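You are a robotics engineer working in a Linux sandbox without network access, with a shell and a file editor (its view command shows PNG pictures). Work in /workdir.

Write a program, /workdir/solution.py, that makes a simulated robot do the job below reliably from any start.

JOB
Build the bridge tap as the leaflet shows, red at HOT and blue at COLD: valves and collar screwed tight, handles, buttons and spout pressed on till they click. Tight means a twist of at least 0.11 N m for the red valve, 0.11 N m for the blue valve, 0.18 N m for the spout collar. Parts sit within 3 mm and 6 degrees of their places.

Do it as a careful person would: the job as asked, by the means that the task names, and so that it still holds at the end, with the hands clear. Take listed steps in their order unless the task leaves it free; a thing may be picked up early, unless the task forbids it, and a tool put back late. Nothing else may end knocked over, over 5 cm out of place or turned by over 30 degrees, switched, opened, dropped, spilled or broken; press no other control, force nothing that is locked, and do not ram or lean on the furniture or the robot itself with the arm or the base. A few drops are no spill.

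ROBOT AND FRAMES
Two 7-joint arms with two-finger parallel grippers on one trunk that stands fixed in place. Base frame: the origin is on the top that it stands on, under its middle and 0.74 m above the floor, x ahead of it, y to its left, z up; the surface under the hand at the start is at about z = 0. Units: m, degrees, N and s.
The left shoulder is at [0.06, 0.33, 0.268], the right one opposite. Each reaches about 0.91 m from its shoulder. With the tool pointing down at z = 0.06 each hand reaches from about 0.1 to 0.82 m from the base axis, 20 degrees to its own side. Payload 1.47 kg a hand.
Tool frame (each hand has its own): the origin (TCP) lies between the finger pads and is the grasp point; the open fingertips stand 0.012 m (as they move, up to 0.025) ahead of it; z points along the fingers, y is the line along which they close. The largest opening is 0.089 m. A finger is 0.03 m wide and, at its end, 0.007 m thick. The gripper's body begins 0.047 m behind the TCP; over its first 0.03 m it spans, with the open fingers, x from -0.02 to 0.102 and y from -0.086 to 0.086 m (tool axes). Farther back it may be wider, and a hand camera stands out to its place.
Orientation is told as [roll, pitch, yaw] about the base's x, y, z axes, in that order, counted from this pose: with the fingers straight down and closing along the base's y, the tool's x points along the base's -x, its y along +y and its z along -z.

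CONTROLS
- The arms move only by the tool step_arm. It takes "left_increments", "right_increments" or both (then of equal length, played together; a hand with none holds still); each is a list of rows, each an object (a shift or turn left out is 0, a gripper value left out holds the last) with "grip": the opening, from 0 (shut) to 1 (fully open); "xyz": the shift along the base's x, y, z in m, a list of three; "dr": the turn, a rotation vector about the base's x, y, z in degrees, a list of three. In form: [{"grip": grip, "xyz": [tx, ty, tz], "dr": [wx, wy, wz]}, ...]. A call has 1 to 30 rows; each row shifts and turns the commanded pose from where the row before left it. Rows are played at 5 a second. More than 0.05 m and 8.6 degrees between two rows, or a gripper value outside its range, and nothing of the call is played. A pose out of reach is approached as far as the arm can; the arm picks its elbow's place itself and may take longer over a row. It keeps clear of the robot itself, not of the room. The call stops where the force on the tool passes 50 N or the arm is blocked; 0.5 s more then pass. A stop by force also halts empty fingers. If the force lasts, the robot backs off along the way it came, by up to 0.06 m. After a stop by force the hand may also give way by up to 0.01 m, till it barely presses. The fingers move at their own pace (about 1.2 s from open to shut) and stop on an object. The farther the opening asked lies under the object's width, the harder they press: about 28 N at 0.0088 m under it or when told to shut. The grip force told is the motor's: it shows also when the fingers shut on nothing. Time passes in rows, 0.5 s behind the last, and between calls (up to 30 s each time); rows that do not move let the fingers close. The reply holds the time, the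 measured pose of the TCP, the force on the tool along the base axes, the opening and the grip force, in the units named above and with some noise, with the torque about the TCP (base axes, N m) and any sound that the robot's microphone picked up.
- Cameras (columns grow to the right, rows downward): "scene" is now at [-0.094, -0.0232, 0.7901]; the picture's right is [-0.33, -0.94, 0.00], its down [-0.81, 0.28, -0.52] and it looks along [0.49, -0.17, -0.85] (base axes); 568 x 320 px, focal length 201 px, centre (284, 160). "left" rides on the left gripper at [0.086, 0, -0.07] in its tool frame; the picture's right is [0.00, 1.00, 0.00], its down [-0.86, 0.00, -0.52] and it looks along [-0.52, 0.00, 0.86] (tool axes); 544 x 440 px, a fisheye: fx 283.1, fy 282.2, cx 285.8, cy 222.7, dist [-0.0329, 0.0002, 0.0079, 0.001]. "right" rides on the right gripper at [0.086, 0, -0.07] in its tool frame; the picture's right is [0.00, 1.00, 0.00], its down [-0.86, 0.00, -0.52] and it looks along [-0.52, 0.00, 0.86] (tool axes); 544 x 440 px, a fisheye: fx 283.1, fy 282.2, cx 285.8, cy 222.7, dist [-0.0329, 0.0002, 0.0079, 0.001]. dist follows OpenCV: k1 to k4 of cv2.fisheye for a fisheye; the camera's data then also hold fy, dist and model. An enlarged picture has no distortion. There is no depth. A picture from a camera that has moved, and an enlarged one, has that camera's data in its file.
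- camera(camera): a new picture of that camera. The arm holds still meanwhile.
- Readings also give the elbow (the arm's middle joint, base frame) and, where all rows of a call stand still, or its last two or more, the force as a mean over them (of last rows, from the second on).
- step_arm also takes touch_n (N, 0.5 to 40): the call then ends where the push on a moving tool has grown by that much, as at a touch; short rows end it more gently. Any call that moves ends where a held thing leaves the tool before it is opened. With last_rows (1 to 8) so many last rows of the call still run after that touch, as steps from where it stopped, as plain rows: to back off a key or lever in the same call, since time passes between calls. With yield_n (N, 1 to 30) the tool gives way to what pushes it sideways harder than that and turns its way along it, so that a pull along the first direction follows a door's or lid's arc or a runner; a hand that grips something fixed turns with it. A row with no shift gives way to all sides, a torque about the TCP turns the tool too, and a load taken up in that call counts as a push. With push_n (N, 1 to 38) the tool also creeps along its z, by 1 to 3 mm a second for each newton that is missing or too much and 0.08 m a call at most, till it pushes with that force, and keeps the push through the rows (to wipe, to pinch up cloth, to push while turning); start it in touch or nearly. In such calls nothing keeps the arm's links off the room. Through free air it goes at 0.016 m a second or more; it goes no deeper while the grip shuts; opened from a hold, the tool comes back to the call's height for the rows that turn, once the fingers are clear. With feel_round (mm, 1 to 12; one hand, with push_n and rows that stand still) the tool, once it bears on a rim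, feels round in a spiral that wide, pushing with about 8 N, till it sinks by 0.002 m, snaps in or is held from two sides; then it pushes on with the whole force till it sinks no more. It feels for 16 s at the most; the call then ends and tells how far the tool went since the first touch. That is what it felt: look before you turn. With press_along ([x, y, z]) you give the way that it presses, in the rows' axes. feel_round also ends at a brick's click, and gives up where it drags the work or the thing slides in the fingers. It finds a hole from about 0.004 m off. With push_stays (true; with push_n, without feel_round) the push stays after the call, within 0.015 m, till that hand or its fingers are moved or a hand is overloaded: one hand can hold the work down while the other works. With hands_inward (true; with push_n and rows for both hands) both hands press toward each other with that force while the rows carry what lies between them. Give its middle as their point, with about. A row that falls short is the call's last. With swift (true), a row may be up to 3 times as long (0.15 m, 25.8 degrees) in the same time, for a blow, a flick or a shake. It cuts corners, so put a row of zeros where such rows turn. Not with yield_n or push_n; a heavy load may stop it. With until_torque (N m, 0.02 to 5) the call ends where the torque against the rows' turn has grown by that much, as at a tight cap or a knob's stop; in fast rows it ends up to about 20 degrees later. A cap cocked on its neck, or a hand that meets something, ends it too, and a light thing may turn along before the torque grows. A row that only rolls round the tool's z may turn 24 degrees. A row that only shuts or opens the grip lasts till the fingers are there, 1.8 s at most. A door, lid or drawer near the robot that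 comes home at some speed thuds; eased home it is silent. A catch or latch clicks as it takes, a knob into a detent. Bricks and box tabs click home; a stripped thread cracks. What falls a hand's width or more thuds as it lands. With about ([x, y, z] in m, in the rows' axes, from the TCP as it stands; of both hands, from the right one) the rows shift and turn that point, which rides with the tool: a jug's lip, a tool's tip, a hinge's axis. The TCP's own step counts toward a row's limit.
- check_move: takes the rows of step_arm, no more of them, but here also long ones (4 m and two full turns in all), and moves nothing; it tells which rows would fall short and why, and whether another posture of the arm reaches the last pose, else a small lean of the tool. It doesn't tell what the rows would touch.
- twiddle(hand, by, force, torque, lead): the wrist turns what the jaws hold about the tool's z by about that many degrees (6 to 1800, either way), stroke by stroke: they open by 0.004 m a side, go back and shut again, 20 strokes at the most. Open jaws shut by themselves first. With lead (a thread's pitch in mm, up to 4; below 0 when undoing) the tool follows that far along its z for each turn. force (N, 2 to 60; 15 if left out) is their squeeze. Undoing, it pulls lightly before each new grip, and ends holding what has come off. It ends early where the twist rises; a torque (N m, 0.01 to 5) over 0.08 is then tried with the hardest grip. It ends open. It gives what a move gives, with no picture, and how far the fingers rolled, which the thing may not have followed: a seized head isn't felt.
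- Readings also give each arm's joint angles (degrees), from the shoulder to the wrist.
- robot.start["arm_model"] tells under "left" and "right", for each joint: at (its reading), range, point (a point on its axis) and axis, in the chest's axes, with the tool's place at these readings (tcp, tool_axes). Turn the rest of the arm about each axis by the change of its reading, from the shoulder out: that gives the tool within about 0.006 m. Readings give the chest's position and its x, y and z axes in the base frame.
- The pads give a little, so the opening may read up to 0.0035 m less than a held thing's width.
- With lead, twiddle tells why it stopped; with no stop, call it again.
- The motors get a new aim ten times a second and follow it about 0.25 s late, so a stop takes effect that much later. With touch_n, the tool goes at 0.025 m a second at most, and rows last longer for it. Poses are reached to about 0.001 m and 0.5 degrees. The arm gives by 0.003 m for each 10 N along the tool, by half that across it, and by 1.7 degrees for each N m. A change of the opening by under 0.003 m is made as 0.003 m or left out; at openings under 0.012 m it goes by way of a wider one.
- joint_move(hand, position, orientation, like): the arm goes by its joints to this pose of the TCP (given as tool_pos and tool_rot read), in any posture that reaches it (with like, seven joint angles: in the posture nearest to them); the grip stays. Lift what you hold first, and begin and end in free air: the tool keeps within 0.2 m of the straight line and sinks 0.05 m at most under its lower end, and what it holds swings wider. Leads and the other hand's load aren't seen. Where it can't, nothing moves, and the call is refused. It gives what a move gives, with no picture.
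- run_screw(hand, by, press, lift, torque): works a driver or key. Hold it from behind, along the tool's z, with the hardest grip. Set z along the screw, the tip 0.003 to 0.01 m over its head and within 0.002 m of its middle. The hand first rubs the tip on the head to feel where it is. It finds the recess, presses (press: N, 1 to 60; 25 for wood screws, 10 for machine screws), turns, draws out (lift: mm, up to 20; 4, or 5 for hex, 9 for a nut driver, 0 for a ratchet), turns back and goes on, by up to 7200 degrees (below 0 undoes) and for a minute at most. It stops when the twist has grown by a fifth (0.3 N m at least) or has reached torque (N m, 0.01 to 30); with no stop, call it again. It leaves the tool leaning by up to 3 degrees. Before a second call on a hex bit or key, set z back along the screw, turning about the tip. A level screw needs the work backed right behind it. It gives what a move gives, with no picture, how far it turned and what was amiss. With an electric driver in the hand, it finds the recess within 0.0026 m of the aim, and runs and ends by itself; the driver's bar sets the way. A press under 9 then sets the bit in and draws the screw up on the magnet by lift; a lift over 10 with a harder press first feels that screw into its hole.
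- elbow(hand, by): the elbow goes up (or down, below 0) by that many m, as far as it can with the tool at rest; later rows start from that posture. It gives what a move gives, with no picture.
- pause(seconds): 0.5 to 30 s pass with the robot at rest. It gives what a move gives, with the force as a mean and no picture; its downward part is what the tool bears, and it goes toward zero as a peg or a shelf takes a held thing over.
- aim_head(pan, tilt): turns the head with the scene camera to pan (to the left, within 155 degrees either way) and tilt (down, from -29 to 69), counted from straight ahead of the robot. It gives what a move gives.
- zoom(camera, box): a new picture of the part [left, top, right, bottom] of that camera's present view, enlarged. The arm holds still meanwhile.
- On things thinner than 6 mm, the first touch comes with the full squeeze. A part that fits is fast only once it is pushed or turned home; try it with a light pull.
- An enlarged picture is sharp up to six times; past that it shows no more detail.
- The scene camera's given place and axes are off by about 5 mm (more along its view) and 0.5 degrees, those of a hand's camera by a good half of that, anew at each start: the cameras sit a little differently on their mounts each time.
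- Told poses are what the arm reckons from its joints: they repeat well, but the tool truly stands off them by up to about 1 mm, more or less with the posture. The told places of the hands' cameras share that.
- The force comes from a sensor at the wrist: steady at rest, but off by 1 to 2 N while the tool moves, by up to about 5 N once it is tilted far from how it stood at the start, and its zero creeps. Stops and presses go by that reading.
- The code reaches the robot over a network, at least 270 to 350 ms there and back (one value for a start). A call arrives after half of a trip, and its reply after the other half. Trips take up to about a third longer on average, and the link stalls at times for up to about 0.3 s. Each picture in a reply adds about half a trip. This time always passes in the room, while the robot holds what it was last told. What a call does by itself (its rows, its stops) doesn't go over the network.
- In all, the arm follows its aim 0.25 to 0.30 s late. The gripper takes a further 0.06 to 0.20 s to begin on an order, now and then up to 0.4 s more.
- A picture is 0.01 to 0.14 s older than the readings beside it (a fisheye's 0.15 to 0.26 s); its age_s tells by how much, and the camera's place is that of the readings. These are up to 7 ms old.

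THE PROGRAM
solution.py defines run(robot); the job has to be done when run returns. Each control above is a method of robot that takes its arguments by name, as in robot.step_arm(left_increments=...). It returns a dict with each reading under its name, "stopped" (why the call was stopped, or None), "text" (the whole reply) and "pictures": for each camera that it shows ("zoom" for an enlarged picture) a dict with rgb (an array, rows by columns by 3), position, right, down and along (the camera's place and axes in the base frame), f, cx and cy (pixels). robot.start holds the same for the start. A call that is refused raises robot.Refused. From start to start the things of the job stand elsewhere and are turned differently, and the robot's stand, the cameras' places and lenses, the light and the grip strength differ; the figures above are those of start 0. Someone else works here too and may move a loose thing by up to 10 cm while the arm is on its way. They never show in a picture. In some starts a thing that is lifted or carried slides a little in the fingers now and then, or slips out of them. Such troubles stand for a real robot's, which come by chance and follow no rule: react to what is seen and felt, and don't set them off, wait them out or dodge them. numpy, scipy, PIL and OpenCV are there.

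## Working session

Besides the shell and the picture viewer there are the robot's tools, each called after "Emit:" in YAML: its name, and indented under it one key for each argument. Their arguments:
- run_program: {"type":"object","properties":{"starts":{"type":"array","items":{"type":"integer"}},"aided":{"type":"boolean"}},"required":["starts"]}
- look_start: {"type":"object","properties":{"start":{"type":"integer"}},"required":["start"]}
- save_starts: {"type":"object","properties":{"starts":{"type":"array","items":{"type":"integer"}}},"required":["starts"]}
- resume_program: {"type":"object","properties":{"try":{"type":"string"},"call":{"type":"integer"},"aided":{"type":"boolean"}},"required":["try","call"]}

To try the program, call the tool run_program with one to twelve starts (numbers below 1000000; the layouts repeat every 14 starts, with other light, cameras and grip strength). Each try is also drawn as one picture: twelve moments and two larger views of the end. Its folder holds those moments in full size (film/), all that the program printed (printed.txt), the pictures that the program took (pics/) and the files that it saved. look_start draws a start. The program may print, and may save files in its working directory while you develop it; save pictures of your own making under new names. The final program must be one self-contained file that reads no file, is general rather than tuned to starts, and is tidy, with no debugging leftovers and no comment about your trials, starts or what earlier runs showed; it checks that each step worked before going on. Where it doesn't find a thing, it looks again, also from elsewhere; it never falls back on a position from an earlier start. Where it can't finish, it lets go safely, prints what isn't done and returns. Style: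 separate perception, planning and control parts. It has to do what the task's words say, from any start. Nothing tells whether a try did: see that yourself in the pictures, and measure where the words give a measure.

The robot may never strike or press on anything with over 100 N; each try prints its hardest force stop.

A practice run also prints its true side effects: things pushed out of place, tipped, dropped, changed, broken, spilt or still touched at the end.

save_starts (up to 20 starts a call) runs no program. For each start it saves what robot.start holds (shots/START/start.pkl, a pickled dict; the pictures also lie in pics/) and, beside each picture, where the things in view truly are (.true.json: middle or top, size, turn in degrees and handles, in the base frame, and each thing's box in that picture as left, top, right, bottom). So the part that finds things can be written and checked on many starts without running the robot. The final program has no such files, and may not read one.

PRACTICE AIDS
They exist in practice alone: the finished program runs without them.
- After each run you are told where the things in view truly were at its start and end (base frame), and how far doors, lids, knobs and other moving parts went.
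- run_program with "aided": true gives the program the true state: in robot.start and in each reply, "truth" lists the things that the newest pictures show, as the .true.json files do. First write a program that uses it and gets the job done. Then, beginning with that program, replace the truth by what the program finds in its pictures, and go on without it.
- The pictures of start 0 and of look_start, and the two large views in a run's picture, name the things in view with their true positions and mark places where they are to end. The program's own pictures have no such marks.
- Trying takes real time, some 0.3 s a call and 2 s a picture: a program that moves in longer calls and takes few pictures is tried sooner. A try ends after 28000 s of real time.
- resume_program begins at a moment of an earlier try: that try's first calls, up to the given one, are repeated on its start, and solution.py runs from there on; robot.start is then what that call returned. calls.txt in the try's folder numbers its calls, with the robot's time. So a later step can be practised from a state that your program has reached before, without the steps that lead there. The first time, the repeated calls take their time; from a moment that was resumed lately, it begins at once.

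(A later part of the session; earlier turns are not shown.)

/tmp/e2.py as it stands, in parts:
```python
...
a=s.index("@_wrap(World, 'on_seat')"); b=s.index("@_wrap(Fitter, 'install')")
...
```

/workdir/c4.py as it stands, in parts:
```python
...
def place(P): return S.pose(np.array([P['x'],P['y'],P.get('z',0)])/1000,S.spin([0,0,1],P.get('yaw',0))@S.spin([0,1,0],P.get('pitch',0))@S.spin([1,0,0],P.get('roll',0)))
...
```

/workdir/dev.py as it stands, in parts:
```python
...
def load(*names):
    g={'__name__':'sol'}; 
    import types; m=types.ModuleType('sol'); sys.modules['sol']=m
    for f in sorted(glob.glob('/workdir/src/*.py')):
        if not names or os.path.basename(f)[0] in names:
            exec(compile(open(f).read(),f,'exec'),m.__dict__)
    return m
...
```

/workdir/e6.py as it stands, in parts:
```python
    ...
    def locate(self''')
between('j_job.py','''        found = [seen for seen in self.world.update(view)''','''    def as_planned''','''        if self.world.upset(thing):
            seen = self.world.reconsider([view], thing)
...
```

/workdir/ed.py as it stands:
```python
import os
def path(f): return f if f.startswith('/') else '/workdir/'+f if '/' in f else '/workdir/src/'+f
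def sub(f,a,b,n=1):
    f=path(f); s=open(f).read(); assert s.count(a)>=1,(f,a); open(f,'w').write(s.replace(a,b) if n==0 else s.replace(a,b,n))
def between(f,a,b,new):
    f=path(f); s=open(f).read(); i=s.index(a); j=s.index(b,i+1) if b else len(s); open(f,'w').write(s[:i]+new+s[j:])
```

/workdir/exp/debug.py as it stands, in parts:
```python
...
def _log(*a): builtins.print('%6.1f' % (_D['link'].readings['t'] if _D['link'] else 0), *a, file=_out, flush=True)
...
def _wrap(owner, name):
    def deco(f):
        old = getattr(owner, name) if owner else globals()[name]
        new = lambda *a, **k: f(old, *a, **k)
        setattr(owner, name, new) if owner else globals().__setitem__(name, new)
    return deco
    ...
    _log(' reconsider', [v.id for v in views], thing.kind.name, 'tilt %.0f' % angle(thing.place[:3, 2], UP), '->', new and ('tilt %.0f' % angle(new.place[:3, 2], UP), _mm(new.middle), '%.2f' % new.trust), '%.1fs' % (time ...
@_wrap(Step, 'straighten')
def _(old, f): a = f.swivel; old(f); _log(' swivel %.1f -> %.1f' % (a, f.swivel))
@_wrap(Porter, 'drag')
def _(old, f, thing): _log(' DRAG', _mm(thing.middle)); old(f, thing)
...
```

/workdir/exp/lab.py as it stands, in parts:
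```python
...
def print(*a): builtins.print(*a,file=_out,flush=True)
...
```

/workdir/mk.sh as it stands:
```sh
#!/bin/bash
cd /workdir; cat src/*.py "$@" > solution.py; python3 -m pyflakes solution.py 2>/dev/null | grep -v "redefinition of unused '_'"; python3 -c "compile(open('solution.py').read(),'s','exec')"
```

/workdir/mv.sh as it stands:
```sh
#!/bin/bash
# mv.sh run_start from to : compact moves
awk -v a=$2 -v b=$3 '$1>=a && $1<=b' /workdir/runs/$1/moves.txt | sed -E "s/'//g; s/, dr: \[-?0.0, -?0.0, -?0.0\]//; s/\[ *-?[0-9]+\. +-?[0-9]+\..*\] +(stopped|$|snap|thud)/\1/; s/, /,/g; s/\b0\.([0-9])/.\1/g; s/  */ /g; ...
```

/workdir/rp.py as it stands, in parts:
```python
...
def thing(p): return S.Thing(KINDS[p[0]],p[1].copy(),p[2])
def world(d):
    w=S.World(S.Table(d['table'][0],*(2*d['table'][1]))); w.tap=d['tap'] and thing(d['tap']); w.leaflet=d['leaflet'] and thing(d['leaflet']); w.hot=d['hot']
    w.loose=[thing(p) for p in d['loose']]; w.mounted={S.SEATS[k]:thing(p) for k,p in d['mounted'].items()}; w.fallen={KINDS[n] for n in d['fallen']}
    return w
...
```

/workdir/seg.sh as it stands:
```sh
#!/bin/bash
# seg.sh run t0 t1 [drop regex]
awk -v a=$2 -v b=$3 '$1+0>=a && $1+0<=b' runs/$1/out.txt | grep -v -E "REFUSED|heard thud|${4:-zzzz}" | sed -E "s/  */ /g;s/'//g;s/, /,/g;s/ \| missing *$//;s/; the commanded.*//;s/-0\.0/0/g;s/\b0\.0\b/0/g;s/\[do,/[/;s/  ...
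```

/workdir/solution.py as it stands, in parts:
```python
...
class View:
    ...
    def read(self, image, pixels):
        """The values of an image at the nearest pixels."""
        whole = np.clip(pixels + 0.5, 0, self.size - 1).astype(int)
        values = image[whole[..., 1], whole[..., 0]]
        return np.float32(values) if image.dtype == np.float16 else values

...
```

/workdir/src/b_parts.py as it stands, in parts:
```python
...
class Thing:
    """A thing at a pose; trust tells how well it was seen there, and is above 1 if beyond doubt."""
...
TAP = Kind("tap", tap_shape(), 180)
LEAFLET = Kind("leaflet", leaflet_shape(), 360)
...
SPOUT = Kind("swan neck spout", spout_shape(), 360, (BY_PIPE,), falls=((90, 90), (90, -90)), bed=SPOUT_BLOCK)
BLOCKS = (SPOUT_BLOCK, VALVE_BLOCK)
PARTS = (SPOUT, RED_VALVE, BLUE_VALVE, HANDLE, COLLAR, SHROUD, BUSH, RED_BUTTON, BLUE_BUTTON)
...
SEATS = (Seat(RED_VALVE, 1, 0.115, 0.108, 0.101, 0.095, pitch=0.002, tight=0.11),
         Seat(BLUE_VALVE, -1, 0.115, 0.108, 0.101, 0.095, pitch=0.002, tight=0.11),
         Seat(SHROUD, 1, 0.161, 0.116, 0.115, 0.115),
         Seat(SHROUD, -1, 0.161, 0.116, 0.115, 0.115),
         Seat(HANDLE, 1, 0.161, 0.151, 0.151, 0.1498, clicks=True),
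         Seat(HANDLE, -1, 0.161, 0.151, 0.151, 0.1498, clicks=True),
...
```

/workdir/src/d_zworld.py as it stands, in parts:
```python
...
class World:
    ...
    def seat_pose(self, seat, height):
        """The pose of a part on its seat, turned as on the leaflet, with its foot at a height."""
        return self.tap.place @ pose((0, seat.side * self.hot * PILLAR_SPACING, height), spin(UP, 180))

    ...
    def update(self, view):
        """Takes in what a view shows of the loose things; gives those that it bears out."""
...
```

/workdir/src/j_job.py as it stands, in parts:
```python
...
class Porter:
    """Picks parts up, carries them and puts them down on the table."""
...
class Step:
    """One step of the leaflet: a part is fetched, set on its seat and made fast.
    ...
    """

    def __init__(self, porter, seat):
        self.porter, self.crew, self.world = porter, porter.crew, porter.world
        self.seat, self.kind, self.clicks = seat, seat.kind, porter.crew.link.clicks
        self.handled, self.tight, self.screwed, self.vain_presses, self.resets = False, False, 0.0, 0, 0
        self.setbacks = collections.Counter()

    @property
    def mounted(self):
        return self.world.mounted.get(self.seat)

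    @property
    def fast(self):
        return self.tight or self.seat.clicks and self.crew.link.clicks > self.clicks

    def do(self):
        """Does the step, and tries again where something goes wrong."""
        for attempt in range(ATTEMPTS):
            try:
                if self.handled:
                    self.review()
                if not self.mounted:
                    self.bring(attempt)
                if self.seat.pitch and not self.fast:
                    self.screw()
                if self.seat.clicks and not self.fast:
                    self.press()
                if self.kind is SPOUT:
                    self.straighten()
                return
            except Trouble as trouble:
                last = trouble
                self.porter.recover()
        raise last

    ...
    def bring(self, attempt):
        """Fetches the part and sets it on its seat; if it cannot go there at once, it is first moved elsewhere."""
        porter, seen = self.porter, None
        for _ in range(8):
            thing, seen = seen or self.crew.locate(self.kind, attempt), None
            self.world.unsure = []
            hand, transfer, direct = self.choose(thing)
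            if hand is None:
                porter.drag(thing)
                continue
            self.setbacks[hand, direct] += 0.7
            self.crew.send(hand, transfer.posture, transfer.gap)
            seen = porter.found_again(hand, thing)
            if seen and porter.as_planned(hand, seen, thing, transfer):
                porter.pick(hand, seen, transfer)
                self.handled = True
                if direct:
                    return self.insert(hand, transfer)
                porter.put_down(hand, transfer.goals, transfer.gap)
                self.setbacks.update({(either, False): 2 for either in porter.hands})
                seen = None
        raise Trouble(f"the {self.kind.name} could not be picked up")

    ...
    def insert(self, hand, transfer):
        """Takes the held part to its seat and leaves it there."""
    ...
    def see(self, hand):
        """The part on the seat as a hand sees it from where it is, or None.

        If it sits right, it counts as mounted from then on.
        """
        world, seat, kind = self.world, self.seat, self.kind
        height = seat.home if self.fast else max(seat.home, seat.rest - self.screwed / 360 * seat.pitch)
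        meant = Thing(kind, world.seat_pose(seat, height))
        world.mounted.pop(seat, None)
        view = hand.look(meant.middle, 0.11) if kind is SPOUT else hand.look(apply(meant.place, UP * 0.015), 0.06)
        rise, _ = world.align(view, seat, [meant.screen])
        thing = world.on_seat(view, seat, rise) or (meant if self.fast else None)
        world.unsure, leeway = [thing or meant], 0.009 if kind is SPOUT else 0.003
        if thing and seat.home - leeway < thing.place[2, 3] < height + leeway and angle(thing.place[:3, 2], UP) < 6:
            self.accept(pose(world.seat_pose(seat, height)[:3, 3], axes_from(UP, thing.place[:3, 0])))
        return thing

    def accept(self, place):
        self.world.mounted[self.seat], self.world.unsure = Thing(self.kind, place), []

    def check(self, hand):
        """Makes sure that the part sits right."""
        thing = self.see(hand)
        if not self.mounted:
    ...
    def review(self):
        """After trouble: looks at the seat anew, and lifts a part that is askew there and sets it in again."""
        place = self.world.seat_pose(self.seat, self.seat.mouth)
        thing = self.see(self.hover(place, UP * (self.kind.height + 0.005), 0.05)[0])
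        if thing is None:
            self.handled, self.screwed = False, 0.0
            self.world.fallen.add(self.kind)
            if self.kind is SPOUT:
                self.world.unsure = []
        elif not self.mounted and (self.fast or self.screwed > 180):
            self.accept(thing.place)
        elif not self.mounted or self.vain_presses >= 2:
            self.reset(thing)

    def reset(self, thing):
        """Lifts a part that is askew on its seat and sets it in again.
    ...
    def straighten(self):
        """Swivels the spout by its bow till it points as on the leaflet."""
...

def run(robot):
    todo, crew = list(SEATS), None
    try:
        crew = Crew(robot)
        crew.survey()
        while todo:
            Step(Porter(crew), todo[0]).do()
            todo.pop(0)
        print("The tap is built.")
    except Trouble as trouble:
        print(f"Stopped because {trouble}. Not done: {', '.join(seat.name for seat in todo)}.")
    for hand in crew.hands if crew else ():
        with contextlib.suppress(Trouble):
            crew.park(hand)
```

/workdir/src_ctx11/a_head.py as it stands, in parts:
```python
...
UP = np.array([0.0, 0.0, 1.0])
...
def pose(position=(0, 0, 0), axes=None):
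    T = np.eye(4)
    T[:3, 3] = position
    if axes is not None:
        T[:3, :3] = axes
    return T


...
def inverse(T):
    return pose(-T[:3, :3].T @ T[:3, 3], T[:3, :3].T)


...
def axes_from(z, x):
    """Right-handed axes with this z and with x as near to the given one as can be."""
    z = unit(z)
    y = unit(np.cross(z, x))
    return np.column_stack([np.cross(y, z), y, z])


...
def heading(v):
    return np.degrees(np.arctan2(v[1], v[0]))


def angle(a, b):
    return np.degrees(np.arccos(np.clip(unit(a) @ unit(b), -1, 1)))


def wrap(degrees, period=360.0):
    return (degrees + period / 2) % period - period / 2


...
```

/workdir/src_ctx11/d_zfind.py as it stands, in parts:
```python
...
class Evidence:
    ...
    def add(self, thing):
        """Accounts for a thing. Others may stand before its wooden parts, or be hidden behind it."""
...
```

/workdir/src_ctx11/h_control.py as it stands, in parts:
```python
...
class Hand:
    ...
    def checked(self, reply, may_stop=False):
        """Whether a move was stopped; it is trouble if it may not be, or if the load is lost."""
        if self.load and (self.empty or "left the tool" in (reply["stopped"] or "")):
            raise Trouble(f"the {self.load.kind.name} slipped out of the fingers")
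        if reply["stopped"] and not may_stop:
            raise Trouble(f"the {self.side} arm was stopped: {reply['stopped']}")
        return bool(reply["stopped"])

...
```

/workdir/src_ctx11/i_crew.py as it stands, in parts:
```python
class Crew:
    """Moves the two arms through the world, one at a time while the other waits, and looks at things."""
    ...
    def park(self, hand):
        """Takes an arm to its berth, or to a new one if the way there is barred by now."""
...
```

```bash
cd /workdir; for s in 1 3; do echo "--- $s"; awk '/===== red index/{f=1} f' runs/033_start$s/out.txt | grep -E "=====|INJECT|lower|STUCK|NOT IN|press|CLICK|TROUBLE|on_seat|plan|swivel|stopped|let go|NOT |picked" | sed -E "s/  */ /g;s/'//g;s/, /,/g;s/-0\.0/0/g;s/\b0\.0\b/0/g;s/foot \[[^]]*\]//;s/\[do,/[/" | cut -c1-130 | awk '/===== nylon/{skip=1} /===== swan/{skip=0} !skip'; done
```

```text
--- 1
 860.4 ===== red index button at HOT call 461 [622,311]
 869.7 plan [297.1 42.4 7.8] tilt 0 right direct cost 1.9 gap 31.0 lean 15/15 1.4s
 890.3 picked gap 0.0189 28.2
 905.0 INJECT offset [-2.6 0 0]
 921.0 STUCK r steps 8  off [2.5 -0.3 2.6] F [ 1.2 -0.3 8.7]
 921.0 NOT IN
 928.8 lower r steps 0  off [-0.8 0.5 0.9] F [-0.2 0.3 0. ]
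 936.9 on_seat 71 [0 0.1 0.4][-0.1 0.3 0] 0.81 0.17
 942.0 on_seat 72 [0 0.1 0.6][-0.1 0 0] 0.78 0.15
 960.0 pressed from z [208.0] by [-0.2 -0.5 -1.4]
 961.5 on_seat 73 [0 0.1 -0.3][-0.3 0 0] 0.83 0.14
 961.5 ===== blue index button at COLD call 523 [622,311]
 968.8 plan [289.6 95.9 7.8] tilt 0 right direct cost 1.1 gap 31.0 lean 0/0 0.8s
 986.4 picked gap 0.0189 27.7
1001.2 INJECT offset [2.5 -0.9 0]
1009.4 lower r steps 3  off [-1.5 0.3 0.4] F [4.1 2.4 6.5]
1019.1 on_seat 79 [0.1 0 -0.4][-0.1 -0.1 0] 0.77 0.19
1024.3 on_seat 80 [0.1 0 -0.4][0 -0.1 0] 0.78 0.18
1039.3 pressed from z [208.0] by [-0.3 -0.2 -1.2]
1040.8 on_seat 81 [0.1 0.1 -0.2][-0.3 0.2 0] 0.85 0.15
1299.9 ===== swan neck spout call 720 [622,312]
1313.9 plan [217.7 -470.6 92.7] tilt 1 right direct cost 1.3 gap 34.0 lean 29/30 7.4s
1341.0 picked gap 0.0221 27.7
1344.2 INJECT low swan neck spout [210.3 -426.3 169.8]
1347.3 TROUBLE injected [bring,_drop] call 739
1387.0 plan [206.9 -283.2 13.4] tilt 90 right RELAY>90 cost 2.5 gap 34.0 lean 30/120 27.8s
1435.8 picked gap 0.0221 27.6
1453.6 let go [375.7 -145.1 13.7] tilt 90 lowest 0.2
1492.1 plan [374.9 -145.3 13.4] tilt 90 right direct cost 3.2 gap 34.0 lean 45/45 4.4s
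1520.3 picked gap 0.0221 28.0
1537.3 INJECT swivel 7
1542.5 lower r steps 0  off [-0.4 0.7 0.4] F [-0.1 0.4 2.4]
1552.9 pressed from z [216.7] by [0.2 0.4 -1.6]
1561.3 on_seat 122 [0 0 0.2][0.1 0.1 6.5] 0.58 0.10
1580.3 on_seat 123 [0 0 0.1][0.1 0.2 7.1] 0.68 0.12
1580.3 TROUBLE the swan neck spout does not point as it should [straighten] call 853
1590.1 on_seat 124 [0 -0.1 0.4][0 0.2 7.0] 0.65 0.09
1606.6 on_seat 125 [-0.1 0 0][0.1 -0.2 6.9] 0.71 0.13
1606.6 TROUBLE the swan neck spout does not point as it should [straighten] call 868
1616.3 on_seat 126 [0 -0.1 0.8][0 0.3 6.9] 0.65 0.10
1632.2 on_seat 127 [-0.1 0 0.2][0.1 -0.2 6.9] 0.68 0.11
1632.2 TROUBLE the swan neck spout does not point as it should [straighten] call 883
1641.1 on_seat 128 [0 -0.1 -0.5][0.1 -0.3 8.9] 0.56 0.14
1656.8 on_seat 129 [-0.1 0 0][0.1 -0.1 6.9] 0.70 0.12
1656.8 TROUBLE the swan neck spout does not point as it should [straighten] call 898
1666.4 on_seat 130 [-0.1 0 -2.8][0.1 -0.3 6.3] 0.65 0.12
1682.7 on_seat 131 [0 -0.1 0.3][0.1 -0.3 6.9] 0.70 0.12
1682.7 TROUBLE the swan neck spout does not point as it should [straighten] call 913
1692.3 on_seat 132 [-0.1 0 -0.8][0.1 -0.3 6.9] 0.77 0.15
1708.3 on_seat 133 [0 0 0.3][0.1 -0.1 6.9] 0.68 0.13
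1708.3 TROUBLE the swan neck spout does not point as it should [straighten] call 928
1717.7 on_seat 134 [-0.1 0 -1.6][0.1 -0.2 6.7] 0.70 0.13
1733.7 on_seat 135 [-0.1 0 -0.2][0.1 -0.2 6.7] 0.70 0.11
1733.7 TROUBLE the swan neck spout does not point as it should [straighten] call 943
1743.2 on_seat 136 [-0.1 -0.1 -0.8][0.1 -0.3 6.9] 0.78 0.15
1759.1 on_seat 137 [-0.1 0 -0.4][0.1 -0.2 6.9] 0.71 0.13
1759.1 TROUBLE the swan neck spout does not point as it should [straighten] call 958
--- 3
 969.9 ===== red index button at HOT call 536 [620,327]
 980.5 plan [312.7 -71.9 7.8] tilt 0 left direct cost 0.8 gap 31.0 lean 0/0 1.5s
1011.6 picked gap 0.0188 27.8
1024.2 INJECT offset [-1.6 2.2 0]
1034.5 lower l steps 4  off [0.5 -0.8 -0.2] F [-3.4 0.5 2.7]
1044.6 on_seat 78 [-0.1 -0.1 1.3][0.2 -0.1 0] 0.78 0.27
1050.3 on_seat 79 [0 0.1 1.6][-0.3 0 0] 0.76 0.26
1067.6 pressed from z [208.2] by [0.1 0.8 -1.2]
1069.2 on_seat 80 [0 0 0][-0.1 0 0] 0.77 0.20
1069.2 ===== blue index button at COLD call 593 [620,327]
1079.4 plan [212.0 -64.8 7.8] tilt 0 right direct cost 1.3 gap 31.0 lean 0/0 2.0s
1111.5 picked gap 0.0188 27.9
1124.4 INJECT offset [-2.7 -0.2 0]
1140.7 STUCK r steps 8  off [1.4 0.5 2.9] F [-0.3 -0.8 8. ]
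1150.4 on_seat 86 [0 -0.2 0.9][0.3 0.1 0] 0.80 0.17
1156.0 on_seat 87 [0.1 -0.2 1.2][0.2 0.2 0] 0.80 0.18
1176.2 pressed from z [208.4] by [-0.3 0.6 -1.0]
1177.8 on_seat 88 [0 0 -0.3][-0.2 0 0] 0.80 0.13
1468.2 ===== swan neck spout call 812 [620,327]
1477.1 plan [615.9 -561.6 92.7] tilt 1 right direct cost 1.0 gap 34.0 lean 14/15 4.1s
1499.3 picked gap 0.022 28.2
1502.4 INJECT low swan neck spout [613.6 -541.6 140.9]
1505.5 TROUBLE injected [bring,_drop] call 828
1543.8 plan [536.1 -519.3 13.4] tilt 90 right direct cost 3.1 gap 34.0 lean 45/45 3.6s
1570.5 picked gap 0.022 27.6
1586.5 INJECT swivel 7
1596.0 lower r steps 3  off [-1.7 -0.7 1.1] F [-0.4 0.4 1.9]
1614.7 NO CLICK from z [205.8] by [0.3 -0.2 -7.2]
1623.6 on_seat 127 [0 0 1.0][0.6 -1.0 7.0] 0.59 0.13
1631.6 on_seat 128 [0 0 1.6][0.7 -0.8 5.8] 0.53 0.09
1657.0 pressed from z [306.6] by [-0.2 -1.7 -0.2]
1658.6 on_seat 129 [0 0 -0.4][0.1 0.2 6.0] 0.53 0.10
1676.7 on_seat 130 [0 0 0.1][0.1 -0.1 6.3] 0.76 0.10
1676.7 TROUBLE the swan neck spout does not point as it should [straighten] call 923
1686.5 on_seat 131 [0 0 -0.8][0.1 -0.1 6.1] 0.77 0.11
1702.5 on_seat 132 [0 0 0.1][0.1 0 6.1] 0.77 0.11
1702.5 TROUBLE the swan neck spout does not point as it should [straighten] call 938
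1712.3 on_seat 133 [0 0 -0.6][0.1 -0.1 6.2] 0.77 0.11
1728.0 on_seat 134 [0 0 0][0.1 -0.1 6.2] 0.77 0.11
1728.0 TROUBLE the swan neck spout does not point as it should [straighten] call 953
1738.0 on_seat 135 [-0.1 0 -0.2][0 0.2 6.1] 0.72 0.12
1754.5 on_seat 136 [0 0 -0.1][0.1 0 6.3] 0.76 0.11
1754.5 TROUBLE the swan neck spout does not point as it should [straighten] call 968
1764.0 on_seat 137 [-0.1 0 -0.3][0 0.2 6.1] 0.73 0.12
1780.2 on_seat 138 [0 0 0][0.1 0 6.2] 0.76 0.11
1780.2 TROUBLE the swan neck spout does not point as it should [straighten] call 983
1790.0 on_seat 139 [-0.1 0 -0.3][0 0.2 6.1] 0.72 0.11
1805.8 on_seat 140 [0 0 0][0.1 -0.1 6.3] 0.76 0.11
1805.8 TROUBLE the swan neck spout does not point as it should [straighten] call 998
1815.5 on_seat 141 [0.1 -0.1 -0.2][0 -0.1 6.1] 0.72 0.11
1831.9 on_seat 142 [0 0 0][0.1 0 6.2] 0.77 0.11
1831.9 TROUBLE the swan neck spout does not point as it should [straighten] call 1013
1841.7 on_seat 143 [0 0 -0.7][0.1 -0.1 6.1] 0.77 0.12
1857.9 on_seat 144 [0 0 -0.1][0.1 0 6.3] 0.76 0.11
1857.9 TROUBLE the swan neck spout does not point as it should [straighten] call 1028
```

```bash
cd /workdir && W=260 ./mv.sh 033_start1 845 853; for s in 2 5; do echo "--- $s"; awk '/===== swan/{f=1} f' runs/033_start$s/out.txt | grep -E "=====|INJECT|lower|STUCK|NOT IN|press|CLICK|TROUBLE|on_seat|plan|swivel|stopped|let go|NOT |picked" | sed -E "s/  */ /g;s/'//g;s/, /,/g;s/-0\.0/0/g;s/\b0\.0\b/0/g;s/foot \[[^]]*\]//;s/\[do,/[/" | cut -c1-130 | head -8; done
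```

```text
845 1567.8 join r 
846 1568.9 step r (1,{}) | [.2097,-.0526,.3293] [.2,-45.1,-173.8] lag [.4 .2 .3][-.2 .1 .0] F [-.2,-.2,-1.9] M [.02,.19,-.01] .0344 .1 
847 1570.2 step r (1,{grip: .473}) | [.2097,-.0525,.3292] [.2,-45.1,-173.8] lag [.4 .3 .2][-.2 .1 .0] F [-.3,-.2,-1.9] M [.02,.18,-.01] .0424 .0 
848 1573.2 step r (10,{xyz: [-.0019,-.0002,-.0046]}) {touch_n: 7} | [.1903,-.0548,.2833] [.2,-45.1,-173.8] lag [.1 .2 .4][-.2 .1 .0] F [-.3,-.4,-1.7] M [.05,.14,-.03] .0424 .0 
849 1574.8 step r (1,{grip: .0}) | [.1903,-.0545,.2831] [.2,-45.0,-173.7] lag [.1 .5 .2][-.1 -.0 .1] F [-.1,.1,-1.7] M [.05,.13,.05] .0221 27.8 
850 1576.6 step r (2,{xyz: [-.0001,.0022,.0],dr: [.0,.0,-3.25]}) {touch_n: 15} | [.1911,-.0551,.2831] [.1,-45.1,-176.8] lag [1.1 -4.5 .2][-.1 .1 3.5] F [2.5,-.1,-2.0] M [.06,.2,.48] .0231 27.4 ROW 2 (right:  changed by as much as was asked; the commanded pose 
851 1578.1 step r (1,{grip: .473}) | [.1898,-.0547,.2829] [.2,-45.1,-177.1] lag [-.3 -1.6 .0][-.1 .1 -.5] F [-.1,-.3,-2.0] M [.05,.21,-.03] .0416 .0 
852 1580.3 step r (6,{xyz: [.0032,.0004,.0077],dr: [-.0,.0,-.6136]}) | [.2098,-.0525,.3297] [.0,-44.8,179.2] lag [.7 -1.8 .7][-.0 -.2 -.6] F [-.2,-.3,-1.9] M [.06,.19,-.02] .0416 .1 
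--- 2
1959.2 ===== swan neck spout call 1054 [623,197]
1975.7 plan [320.5 -665.8 92.4] tilt 1 right direct cost 1.6 gap 34.0 lean 14/15 5.0s
2000.1 picked gap 0.022 28.5
2002.8 INJECT low swan neck spout [322.3 -668.5 183.2]
2005.8 TROUBLE injected [bring,_drop] call 1076
2200.8 TROUBLE the swan neck spout was not found [bring,locate] call 1191
2421.5 TROUBLE the swan neck spout was not found [bring,locate] call 1306
2658.5 TROUBLE the swan neck spout was not found [bring,locate] call 1432
--- 5
1310.5 ===== swan neck spout call 754 [623,328]
1323.4 plan [261.2 -579.0 91.6] tilt 2 right direct cost 1.3 gap 34.0 lean 13/15 5.2s
1345.9 picked gap 0.022 27.8
1348.2 INJECT low swan neck spout [263.9 -581.3 177.7]
1351.2 TROUBLE injected [bring,_drop] call 772
1544.6 TROUBLE the swan neck spout was not found [bring,locate] call 887
1739.7 TROUBLE the swan neck spout was not found [bring,locate] call 996
1964.0 TROUBLE the swan neck spout was not found [bring,locate] call 1112
```

```bash
cd /workdir && grep -h -o "TROUBLE the [a-z ]* slipped out of the fingers \[[^]]*\]" runs/02[3-9]_*/out.txt runs/03[01]_*/out.txt | sed "s/'//g;s/TROUBLE the //;s/slipped out of the fingers//;s/do, //" | sort | uniq -c | sort -k2 | cut -c1-150; ls -d runs/02[3-9]_* runs/03[01]_* | wc -l;  grep -c "===== swan" runs/02[3-9]_*/out.txt runs/03[01]_*/out.txt | grep -c ":1"; grep -h " swivel" runs/0[23]*/out.txt | awk '{printf "%s ",$3}'; echo; grep -h "left the tool" runs/02[3-9]_*/moves.txt runs/03[01]_*/moves.txt | sed -E 's/.*\| (\[[^]]*\]).*/\1/' | tr '\n' ' '
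```

```text
      1 blue index button  [bring, insert, carry, send, travel, follow, <genexpr>, swing, checked]
      1 blue index button  [bring, pick, glide, move, play, checked]
      1 blue index button  [bring, put_down, carry, send, travel, follow, <genexpr>, swing, checked]
      1 blue index button  [install, bring, pick, glide, move, play, checked]
      4 blue valve  [bring, pick, glide, move, play, checked]
      2 blue valve  [bring, put_down, carry, send, travel, follow, <genexpr>, swing, checked]
      1 blue valve  [bring, put_down, glide, move, play, checked]
      2 cross handle  [bring, pick, glide, move, play, checked]
      1 cross handle  [install, bring, insert, carry, send, travel, follow, <genexpr>, swing, checked]
      1 cross handle  [install, bring, put_down, carry, send, travel, follow, play, checked]
      1 red valve  [bring, insert, carry, send, travel, follow, <genexpr>, swing, checked]
      1 red valve  [bring, put_down, carry, send, travel, follow, <genexpr>, swing, checked]
      1 red valve  [install, bring, pick, glide, move, play, checked]
      1 spout collar  [_run, glide, move, play, checked]
      1 swan neck spout  [install, bring, pick, glide, move, play, checked]
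      3 valve shroud  [bring, insert, carry, send, travel, follow, <genexpr>, swing, checked]
      1 valve shroud  [bring, pick, glide, move, play, checked]
47
31
1.9 2.4 0.3 0.3 -0.3 -1.4 1.6 swivel swivel 
[0.2827, -0.0799, 0.2279] [0.3758, -0.0244, 0.079] [0.3747, -0.1578, 0.0786] [0.2328, -0.4497, 0.2238] [0.28, -0.0165, 0.0804] [0.2919, -0.3484, 0.2869] [0.3717, -0.1581, 0.0801] [0.2859, -0.6087, 0.1584] [0.3886, 0.5609, 0.3979] [0.2866, -0.6128, 0.1595] [0.3102, 0.0496, 0.1587] [0.0501, -0.0876, 0.1602] [0.2418, -0.3371, 0.18] [0.3742, -0.5677, 0.1603] [0.0839, -0.1475, 0.1011] [0.1154, -0.0697, 0.0803] [0.4098, -0.1574, 0.0793] [0.1007, -0.7108, 0.1502] [0.1737, -0.661, 0.0793] [0.292, -0.0355, 0.0465] [0.291, -0.035, 0.0552] [0.2467, -0.0743, 0.0746] [0.3684, -0.1218, 0.0741] [0.3834, -0.1288, 0.0808] [0.1299, 0.0597, 0.0739] [0.2649, 0.2019, 0.0767] [0.4112, -0.1338, 0.3983] [0.3443, -0.0833, 0.1517] [0.172, 0.0322, 0.0766] [0.321, -0.4666, 0.2282] 
```

```bash
cd /workdir && head -30 exp/base.py | cut -c1-200; grep -l "resume\|pickle.load" exp/*.py
```

```text
import numpy as np, cv2, time, pickle, json
from scipy.spatial.transform import Rotation as Rot
R0=np.diag([-1.,1,-1])
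def rot_of(rpy): return Rot.from_euler('xyz',rpy,degrees=True).as_matrix()@R0
def rpy_of(R): return Rot.from_matrix(R@R0.T).as_euler('xyz',degrees=True)
def project(p,P):
    P=np.atleast_2d(P)-p['position']
    x,y,z=P@p['right'],P@p['down'],P@p['along']
    if p.get('model')=='fisheye':
        r=np.hypot(x,y)+1e-12; th=np.arctan2(r,z); k=p['dist']
        td=th*(1+k[0]*th**2+k[1]*th**4+k[2]*th**6+k[3]*th**8)
        return np.c_[p['cx']+p['f']*td*x/r,p['cy']+p['fy']*td*y/r]
    return np.c_[p['cx']+p['f']*x/z,p['cy']+p['f']*y/z]
class X:
    def __init__(s,robot):
        s.r=robot; s.st=dict(robot.start); s.n=0
        s.lens=dict(f=283.1,fy=282.2,cx=285.8,cy=222.7,dist=[-0.0329,0.0002,0.0079,0.001],model='fisheye')
    def call(s,name,**k):
        t=time.time()
        try: r=getattr(s.r,name)(**k)
        except s.r.Refused as e:
            print('REFUSED',name,e); return None
        s.st.update({a:b for a,b in r.items()})
        s.dt=time.time()-t
        return r
    def pose(s,h): return np.array(s.st[h+'_tool_pos']),rot_of(s.st[h+'_tool_rot'])
    def rows(s,h,p,R,step=0.04,astep=8,grip=None):
        p0,Rc=s.pose(h); d=np.array(p)-p0; w=Rot.from_matrix(R@Rc.T).as_rotvec(degrees=True)
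        n=max(1,int(np.ceil(max(np.linalg.norm(d)/step,np.linalg.norm(w)/astep))))
        row={'xyz':(d/n).tolist(),'dr':(w/n).tolist()}
exp/lab.py
```

```bash
cd /workdir && export OMP_NUM_THREADS=1 OPENBLAS_NUM_THREADS=1; python3 - <<'E'
from ed import *
between('j_job.py','''
    @property
    def swivel(self):''','''

def run(robot):''','')
sub('j_job.py','''                if self.kind is SPOUT:
                    self.straighten()
''','')
sub('j_job.py','''        if thing and seat.home - leeway < thing.place[2, 3] < height + leeway and angle(thing.place[:3, 2], UP) < 6:
            self.accept(pose(world.seat_pose(seat, height)[:3, 3], axes_from(UP, thing.place[:3, 0])))
        return thing
''','''        if thing and seat.home - leeway < thing.place[2, 3] < height + leeway and angle(thing.place[:3, 2], UP) < 6:
            self.accept(pose(meant.place[:3, 3], axes_from(UP, thing.place[:3, 0])))
        return thing
''')
sub('j_job.py','''    def accept(self, place):
        self.world.mounted[self.seat], self.world.unsure = Thing(self.kind, place), []
''','''    def accept(self, place):
        """Counts the part as mounted at a pose, unless it is the spout and does not point as on the leaflet."""
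        swivel = wrap(heading(place[:3, 0]) - heading(self.world.seat_pose(self.seat, 0)[:3, 0]))
        if self.kind is not SPOUT or abs(swivel) < 5.5:
            self.world.mounted[self.seat], self.world.unsure = Thing(self.kind, place), []
''')
sub('j_job.py','''        elif not self.mounted and (self.fast or self.screwed > 180):
            self.accept(thing.place)
        elif not self.mounted or self.vain_presses >= 2:
            self.reset(thing)
''','''            return
        if not self.mounted and (self.fast or self.screwed > 180):
            self.accept(thing.place)
        if not self.mounted or self.vain_presses >= 2:
            self.reset(thing)
''')
sub('j_job.py','''            raise
        if direct:
            self.insert(hand, transfer)''','''            raise
        self.clicks = self.crew.link.clicks
        if direct:
            self.insert(hand, transfer)''')
sub('exp/debug.py','''@_wrap(Step, 'straighten')
def _(old, f): a = f.swivel; old(f); _log(' swivel %.1f -> %.1f' % (a, f.swivel))
''','')
open('exp/resume.py','w').write('''

# ---- practice harness: goes on from a moment of an earlier try ----
import types
def _resumed(robot):
    name, index, clicked = RESUME
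    d = pickle.load(open('/workdir/runs/%s/log.pkl' % name, 'rb')); now = dict(robot.start)
    start = pickle.load(open('/workdir/shots/%d/start.pkl' % int(name.split('start')[1]), 'rb'))
    class Proxy:
        def __getattr__(s, a): return start if a == 'start' else getattr(robot, a)
    crew = Crew(Proxy()); crew.link.readings.update(now); _D['link'] = crew.link; _D['n'] = 0
    for h in crew.hands:
        v = [v for v in d['views'] if v['hand'] == h.side and v['t'] <= now['t']][-1]
        h.mount, h.target = inverse(v['tool']) @ v['camera'], h.tool; crew.calibrated.add(h)
    s = [e for e in d['events'] if 'world' in e and e['t'] <= now['t'] + 0.5][-1]['world']; w = crew.world
    kinds = {k.name: k for k in BLOCKS + PARTS + (TAP, LEAFLET)}; th = lambda p: Thing(kinds[p[0]], p[1].copy(), p[2])
    w.tap, w.leaflet, w.hot, w.loose = th(s['tap']), th(s['leaflet']), s['hot'], [th(p) for p in s['loose']]
    w.mounted = {SEATS[k]: th(p) for k, p in s['mounted'].items()}; w.fallen = {kinds[n] for n in s['fallen']}
    step = Step(Porter(crew), SEATS[index]); step.handled = True; crew.link.clicks += clicked
    w.unsure = [Thing(step.kind, w.seat_pose(step.seat, step.seat.rest))]
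    try: step.do(); print('done')
    except Trouble as t: print('Stopped', t)
    for h in crew.hands: crew.park(h)
_run = _resumed
''')
E
echo "RESUME = ('033_start1', 10, 1)" > exp/r.py; ./mk.sh exp/debug.py exp/resume.py exp/r.py; sed -n 836,846p runs/033_start1/calls.txt; W=120 ./mv.sh 033_start1 836 844
```

```text
836 1552.9 s step_arm
837 1554.8 s step_arm
838 1556.0 s step_arm
839 1557.5 s step_arm
840 1559.4 s step_arm
841 1561.3 s step_arm
842 1561.7 s zoom
843 1565.0 s joint_move
844 1566.7 s joint_move
845 1567.8 s joint_move
846 1568.9 s step_arm
836 1552.9 step r (3,{xyz: [.001,.0029,.0104]}) | [.2271,-.0317,.2151] [.1,-47.3,-83.2] lag [.0 .0 .0][-.4 -.1 .1] F [.3
837 1554.8 step r (2,{grip: .2489}) | [.2271,-.0318,.2153] [-.2,-46.7,-82.9] lag [.0 -.1 .2][.2 .1 .2] F [.6,.7,-1.5] M 
838 1556.0 step r (2,{grip: .2827}) | [.2271,-.0319,.2153] [-.2,-46.8,-82.9] lag [.0 -.2 .2][.1 .1 .2] F [.4,.7,-1.5] M 
839 1557.5 step r (2,{grip: .3829}) | [.2271,-.0319,.2153] [-.2,-46.8,-82.9] lag [.0 -.2 .2][.1 .1 .2] F [.5,.5,-1.5] M 
840 1559.4 step r (5,{xyz: [-.0002,.002,.0046]}) {touch_n: 7} | [.2263,-.0212,.2384] [-.2,-46.7,-82.9] lag [.4 .6 .4][.2
841 1561.3 step r (5,{xyz: [-.0008,.0067,.0156]}) | [.2219,.0118,.3161] [-.2,-46.8,-82.9] lag [-.0 .0 .1][.1 .1 .2] F [.
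843 1565.0 join r 
844 1566.7 join r 
```

Emit:
resume_program:
  try: "033_start1"
  call: 841
  aided: true

```text
start 1: the program ran to its end; ended at 1640 s after 42 calls; force stops 0; side effects: none; picture: runs/034_start1/film.png
truly, at the start (base frame, m): valve shroud middle [0.108, -0.185, 0.016], turned 39.0 degrees; valve shroud middle [0.371, -0.097, 0.016], turned 42.0 degrees; nylon bush middle [0.535, -0.325, 0.013], turned 41.0 degrees; red valve middle [0.113, 0.092, 0.012], turned -107.0 degrees; cross handle middle [0.226, 0.371, 0.011], turned -83.0 degrees; red index button middle [0.299, 0.042, 0.008], turned -1.0 degrees; blue valve middle [0.115, 0.192, 0.012], turned -179.0 degrees; cross handle middle [0.379, 0.111, 0.011], turned 74.0 degrees; blue index button middle [0.291, 0.095, 0.008], turned -177.0 degrees; spout collar middle [0.305, -0.199, 0.013], turned 147.0 degrees; swan neck spout middle [0.219, -0.471, 0.092], turned -35.0 degrees; leaflet middle [0.573, 0.011, 0.133], turned -81.0 degrees; spout block middle [0.231, -0.453, 0.02], turned -35.0 degrees; valve block middle [0.2, 0.2, 0.01], turned -90.0 degrees
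truly, at the end (base frame, m): valve shroud middle [0.23, -0.14, 0.131], turned 72.0 degrees; valve shroud middle [0.23, 0.04, 0.131], turned 62.0 degrees; nylon bush middle [0.23, -0.05, 0.127], turned -107.0 degrees; red valve middle [0.23, 0.04, 0.128], turned -141.0 degrees; cross handle middle [0.23, -0.14, 0.161], turned 1.0 degrees; red index button middle [0.23, 0.04, 0.175], turned -25.0 degrees; blue valve middle [0.23, -0.14, 0.128], turned -69.0 degrees; cross handle middle [0.23, 0.04, 0.161], turned 90.0 degrees; blue index button middle [0.23, -0.14, 0.175], turned 163.0 degrees; spout collar middle [0.23, -0.05, 0.132], turned 169.0 degrees; swan neck spout middle [0.181, -0.05, 0.199], turned -90.0 degrees; spout block middle [0.231, -0.453, 0.02], turned -35.0 degrees
done
```

```bash
cd /workdir && W=150 ./seg.sh 034_start1 0 9999 "align"; W=170 ./mv.sh 034_start1 12 24 | cut -c1-220; grep -c . runs/034_start1/moves.txt; grep -E "heard|pop" runs/034_start1/out.txt
```

```text
1561.3 ===== swan neck spout call 0 [622,144]
1569.3 on_seat 1 [0 0 0.8][-0.2 0.2 7.0] 0.62 0.09
1569.3 plan [179.2 -56.1 199.6] tilt 0 right direct cost 0.6 gap 34.0 lean 15/15 
1590.8 heard pop F [-0.1,0.1,-3.2]
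1590.8 held 2 [2.8 -0.3 -0.4][0.2 0.6 -0.1] 0.93
1590.8 picked gap 0.0221 28.3
1595.6 held 3 [-0.1 0.1 0.1][-0.1 0 0] 0.91
1597.7 held 4 [0.4 0 -0.6][0 0.1 0] 0.94
1608.0 lower r steps 3 foot [228.5 -49.3 117.6] off [-0.6 0.3 1.1] F [-1.3 1.2 5.9]
1619.8 heard snap F [1.3,-4.0,25.4]
1621.3 pressed from z [214.7] by [1.4 -0.5 -1.5]
1630.2 on_seat 5 [0 -0.1 0.4][0 0.4 0.2] 0.71 0.13
1639.6 END troubles 0 MB [622,147] cpu 12
12 1590.8 step r (5,{xyz: [.0,.0,.01]}) | [.2397,-.0492,.2646] [.2,-15.2,-173.0] lag [-1.3 -.8 -.2][-.0 .0 .2] F [-.1,.1,-3.2] M [.01,-.06,.01] .0221 28.3 [ 51. -19. -0. 
14 1593.0 join r 
15 1594.1 step r (1,{}) | [.2379,-.0504,.2768] [.1,-15.7,-180.0] lag [.3 .1 .5][.1 -.0 .0] F [-.3,-.3,-3.3] M [.07,-.08,-.01] .0221 27.5 
16 1595.6 step r (3,{xyz: [.0,.0,-.004]}) {touch_n: 7} | [.2376,-.0504,.2645] [.1,-15.8,-180.0] lag [-.0 .1 .2][.1 .1 .0] F [-.3,-.3,-2.9] M [.06,-.09,.0] .0221 27.3 
18 1597.7 step r (1,{xyz: [-.0002,.0016,-.0098],dr: [.0643,-.0311,.0025]}) | [.2371,-.0487,.2546] [.1,-15.7,-180.0] lag [-.3 .2 .1][-.0 .0 .0] F [-.5,-.3,-3.1] M [.06,-.1
20 1599.7 step r (1,{xyz: [.0001,-.0002,-.0002],dr: [-.0207,.136,.012]}) | [.238,-.0489,.2542] [.1,-15.8,-180.0] lag [.5 .2 -.1][.0 -.0 -.0] F [-.3,-.3,-3.0] M [.07,-.1,.
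21 1602.1 step r (15,{xyz: [.0,.0,-.0028]}) {touch_n: 3} | [.2383,-.0488,.2394] [.1,-15.7,-180.0] lag [.8 .3 27.4][.0 -.1 -.0] F [.1,-.3,-2.9] M [.08,-.05,-.01] .0221 28.
22 1603.6 step r (3,{xyz: [.0001,.0,-.0022]}) | [.2377,-.0492,.2371] [.1,-15.6,-180.0] lag [.1 -.1 -.1][.0 -.2 -.0] F [.3,-.4,-3.3] M [.07,-.16,-.01] .0221 28.0 
23 1606.5 step r (9,{xyz: [.0,.0,-.0028]}) {touch_n: 3} | [.2385,-.0496,.2148] [.1,-16.0,-180.0] lag [.9 -.5 2.8][.0 .2 -.0] F [.3,-.5,-.9] M [.02,-.06,.0] .0221 28.1 ROW
24 1608.0 step r (3,{xyz: [.0001,-.0,-.0022]}) | [.2384,-.0494,.2147] [.1,-16.0,180.0] lag [.7 -.3 2.1][.0 .2 -.0] F [1.0,-1.5,2.9] M [-.06,-.03,.01] .0221 28.2 
37
1590.8    heard pop F [-0.1, 0.1, -3.2]
1619.8    heard snap F [1.3, -4.0, 25.4]
```

```bash
cd /workdir && ./mk.sh; awk 'length>120{print FILENAME":"FNR": "$0}' src/*.py; python3 - <<'E'
import ast,re,collections
s=open('solution.py').read(); t=ast.parse(s)
names=collections.Counter(re.findall(r'[A-Za-z_][A-Za-z_0-9]*',s))
defs=[]
for n in ast.walk(t):
    if isinstance(n,(ast.FunctionDef,ast.ClassDef)): defs.append(n.name)
    if isinstance(n,ast.Attribute) and isinstance(n.ctx,ast.Store): defs.append(n.attr)
    if isinstance(n,ast.Name) and isinstance(n.ctx,ast.Store): defs.append(n.id)
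    if isinstance(n,ast.alias): defs.append((n.asname or n.name).split('.')[0])
print([d for d in set(defs) if names[d]<2])
for f in ast.walk(t):
    if isinstance(f,ast.FunctionDef):
        st={n.id for n in ast.walk(f) if isinstance(n,ast.Name) and isinstance(n.ctx,ast.Store)}|{a.arg for a in f.args.args}
        ld={n.id for n in ast.walk(f) if isinstance(n,ast.Name) and isinstance(n.ctx,ast.Load)}
        u=st-ld-{'_','self'}
        if u: print(f.name,u)
E
grep -n "#" src/*.py | grep -v "=====" | cut -c1-170
```

```text
src/a_head.py:171:         first, last = np.maximum(nearest - half, 0.0005), np.minimum(nearest + half, np.linalg.norm(eye - points, axis=1))
src/b_parts.py:28:     return Shape([Lathe([(10, 0), (10, 22)], [(6.3, 0), (4.5, 1.8), (4.5, 11), (0, 11), (0, 16), (6.3, 16), (6.3, 20.75), (7.6, 22)])] + arms)
src/b_parts.py:47:     return Shape([Lathe([(20.9, 0), (20.9, 25.3)], [(16.5, 0), (16.5, 19.5), (9.55, 19.5), (9.55, 23.6), (11.2, 25.3)])])
src/b_room.py:13:         near = np.flatnonzero(np.linalg.norm(np.clip(self.centres, low, high) - self.centres, axis=1) < self.radii + far)
src/c_vision.py:45:         around = cv2.medianBlur(np.uint8(np.clip(light * 100 + 128, 0, 255)), 2 * min(int(0.035 * self.f / self.eye[2]), 120) + 1)
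src/d_zfind.py:264:     steps = np.array(list(itertools.product(range(-7, 8), range(-7, 8), [0], [0], [0], np.arange(-2, 3) / shape.radius)))
src/d_zworld.py:237:                 poses = nudged(T, np.array([np.outer(step, T[:3, 2]).ravel() for step in itertools.product(slides, twists)]))
src/g_grasp.py:39:         costs = 1 - np.minimum(count, 24) / min(len(line), 24) + 60 * edge + 2 * np.tile(offsets[:, 2] + tip, len(anchors))
src/g_grasp.py:62:     good = (tools[:, 2, 2] < -0.45) & (slopes[:, 1] < (0.75 if fine and thing.place[2, 2] < 0.7 else 0.3)) & (lowest > 0)
src/g_grasp.py:137:                        if laden.hand_clearance(goals[lean_costs(goals, grasps[[i]])[:, 0].argsort()[:24]] @ grasps[i]).max() > 0)
src/g_grasp.py:214:     """For turning a part by the last joint from one of these grips: the cost, the posture to begin from and the stroke."""
src/g_grasp.py:220:             if abs(low[6]) + stroke / 2 < 152 and space.clearance(np.vstack([low + sweep, postures[[i]] + sweep[0]])).min() > 0:
src/g_look.py:16:     """The posture, with the camera at one of the eyes, that shows most of interest: its gain, itself, the cells seen."""
src/g_look.py:26:                       for camera, gripper in zip(cameras, carried(space.hand[space.bulky[len(space.arm.link):]], tools))])
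src/h_control.py:179:             if self.link.clicks > clicks or np.linalg.norm(force) > 44 or went[2] < -0.007 or drift @ drift > 0.005 ** 2:
src/h_control.py:188:         self.move(np.array([0, 0, -pitch * degrees / 360, 0, 0, -np.radians(degrees)]), count, 2 * (count == 1), **options)
src/j_job.py:410:         plans = [(hand, *plan_strokes(crew.space(hand, gap), hand.joints, self.grips(), self.kind.standoff)) for hand in crew.hands]
['on_level', '__len__']
src/a_head.py:40:# GEOMETRY
src/b_parts.py:230:# The steps of the leaflet, in its order.
src/c_vision.py:2:# PERCEPTION
src/c_vision.py:5:# Each colour as a stretch between two pairs of colour ratios, counted from the table's, and its width.
src/e_arm.py:2:# PLANNING
src/e_arm.py:6:# Postures with the arm in an upright plane and the tool pointing down, high over the table.
src/e_arm.py:7:# The last one is tucked in so far that the arm can swing past the mast.
src/e_arm.py:123:# Capsules that cover the right arm in its all-zero posture: link, both ends and radius,
src/e_arm.py:124:# in mm from the shoulder. The left arm is its mirror image.
src/e_arm.py:197:# Roughly how far the arm's end moves for each degree of each joint.
src/e_arm.py:199:# The robot refuses to bring its own links nearer to each other than about this.
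src/h_control.py:2:# CONTROL
src/j_job.py:2:# THE JOB
src/j_job.py:8:# Where a part is aimed, one try after another: mm off its seat along the line of sight and across it.
src/j_job.py:209:    # ---- Fetching ----
src/j_job.py:263:    # ---- Setting in ----
src/j_job.py:316:    # ---- Checking ----
src/j_job.py:399:    # ---- Making fast ----
```

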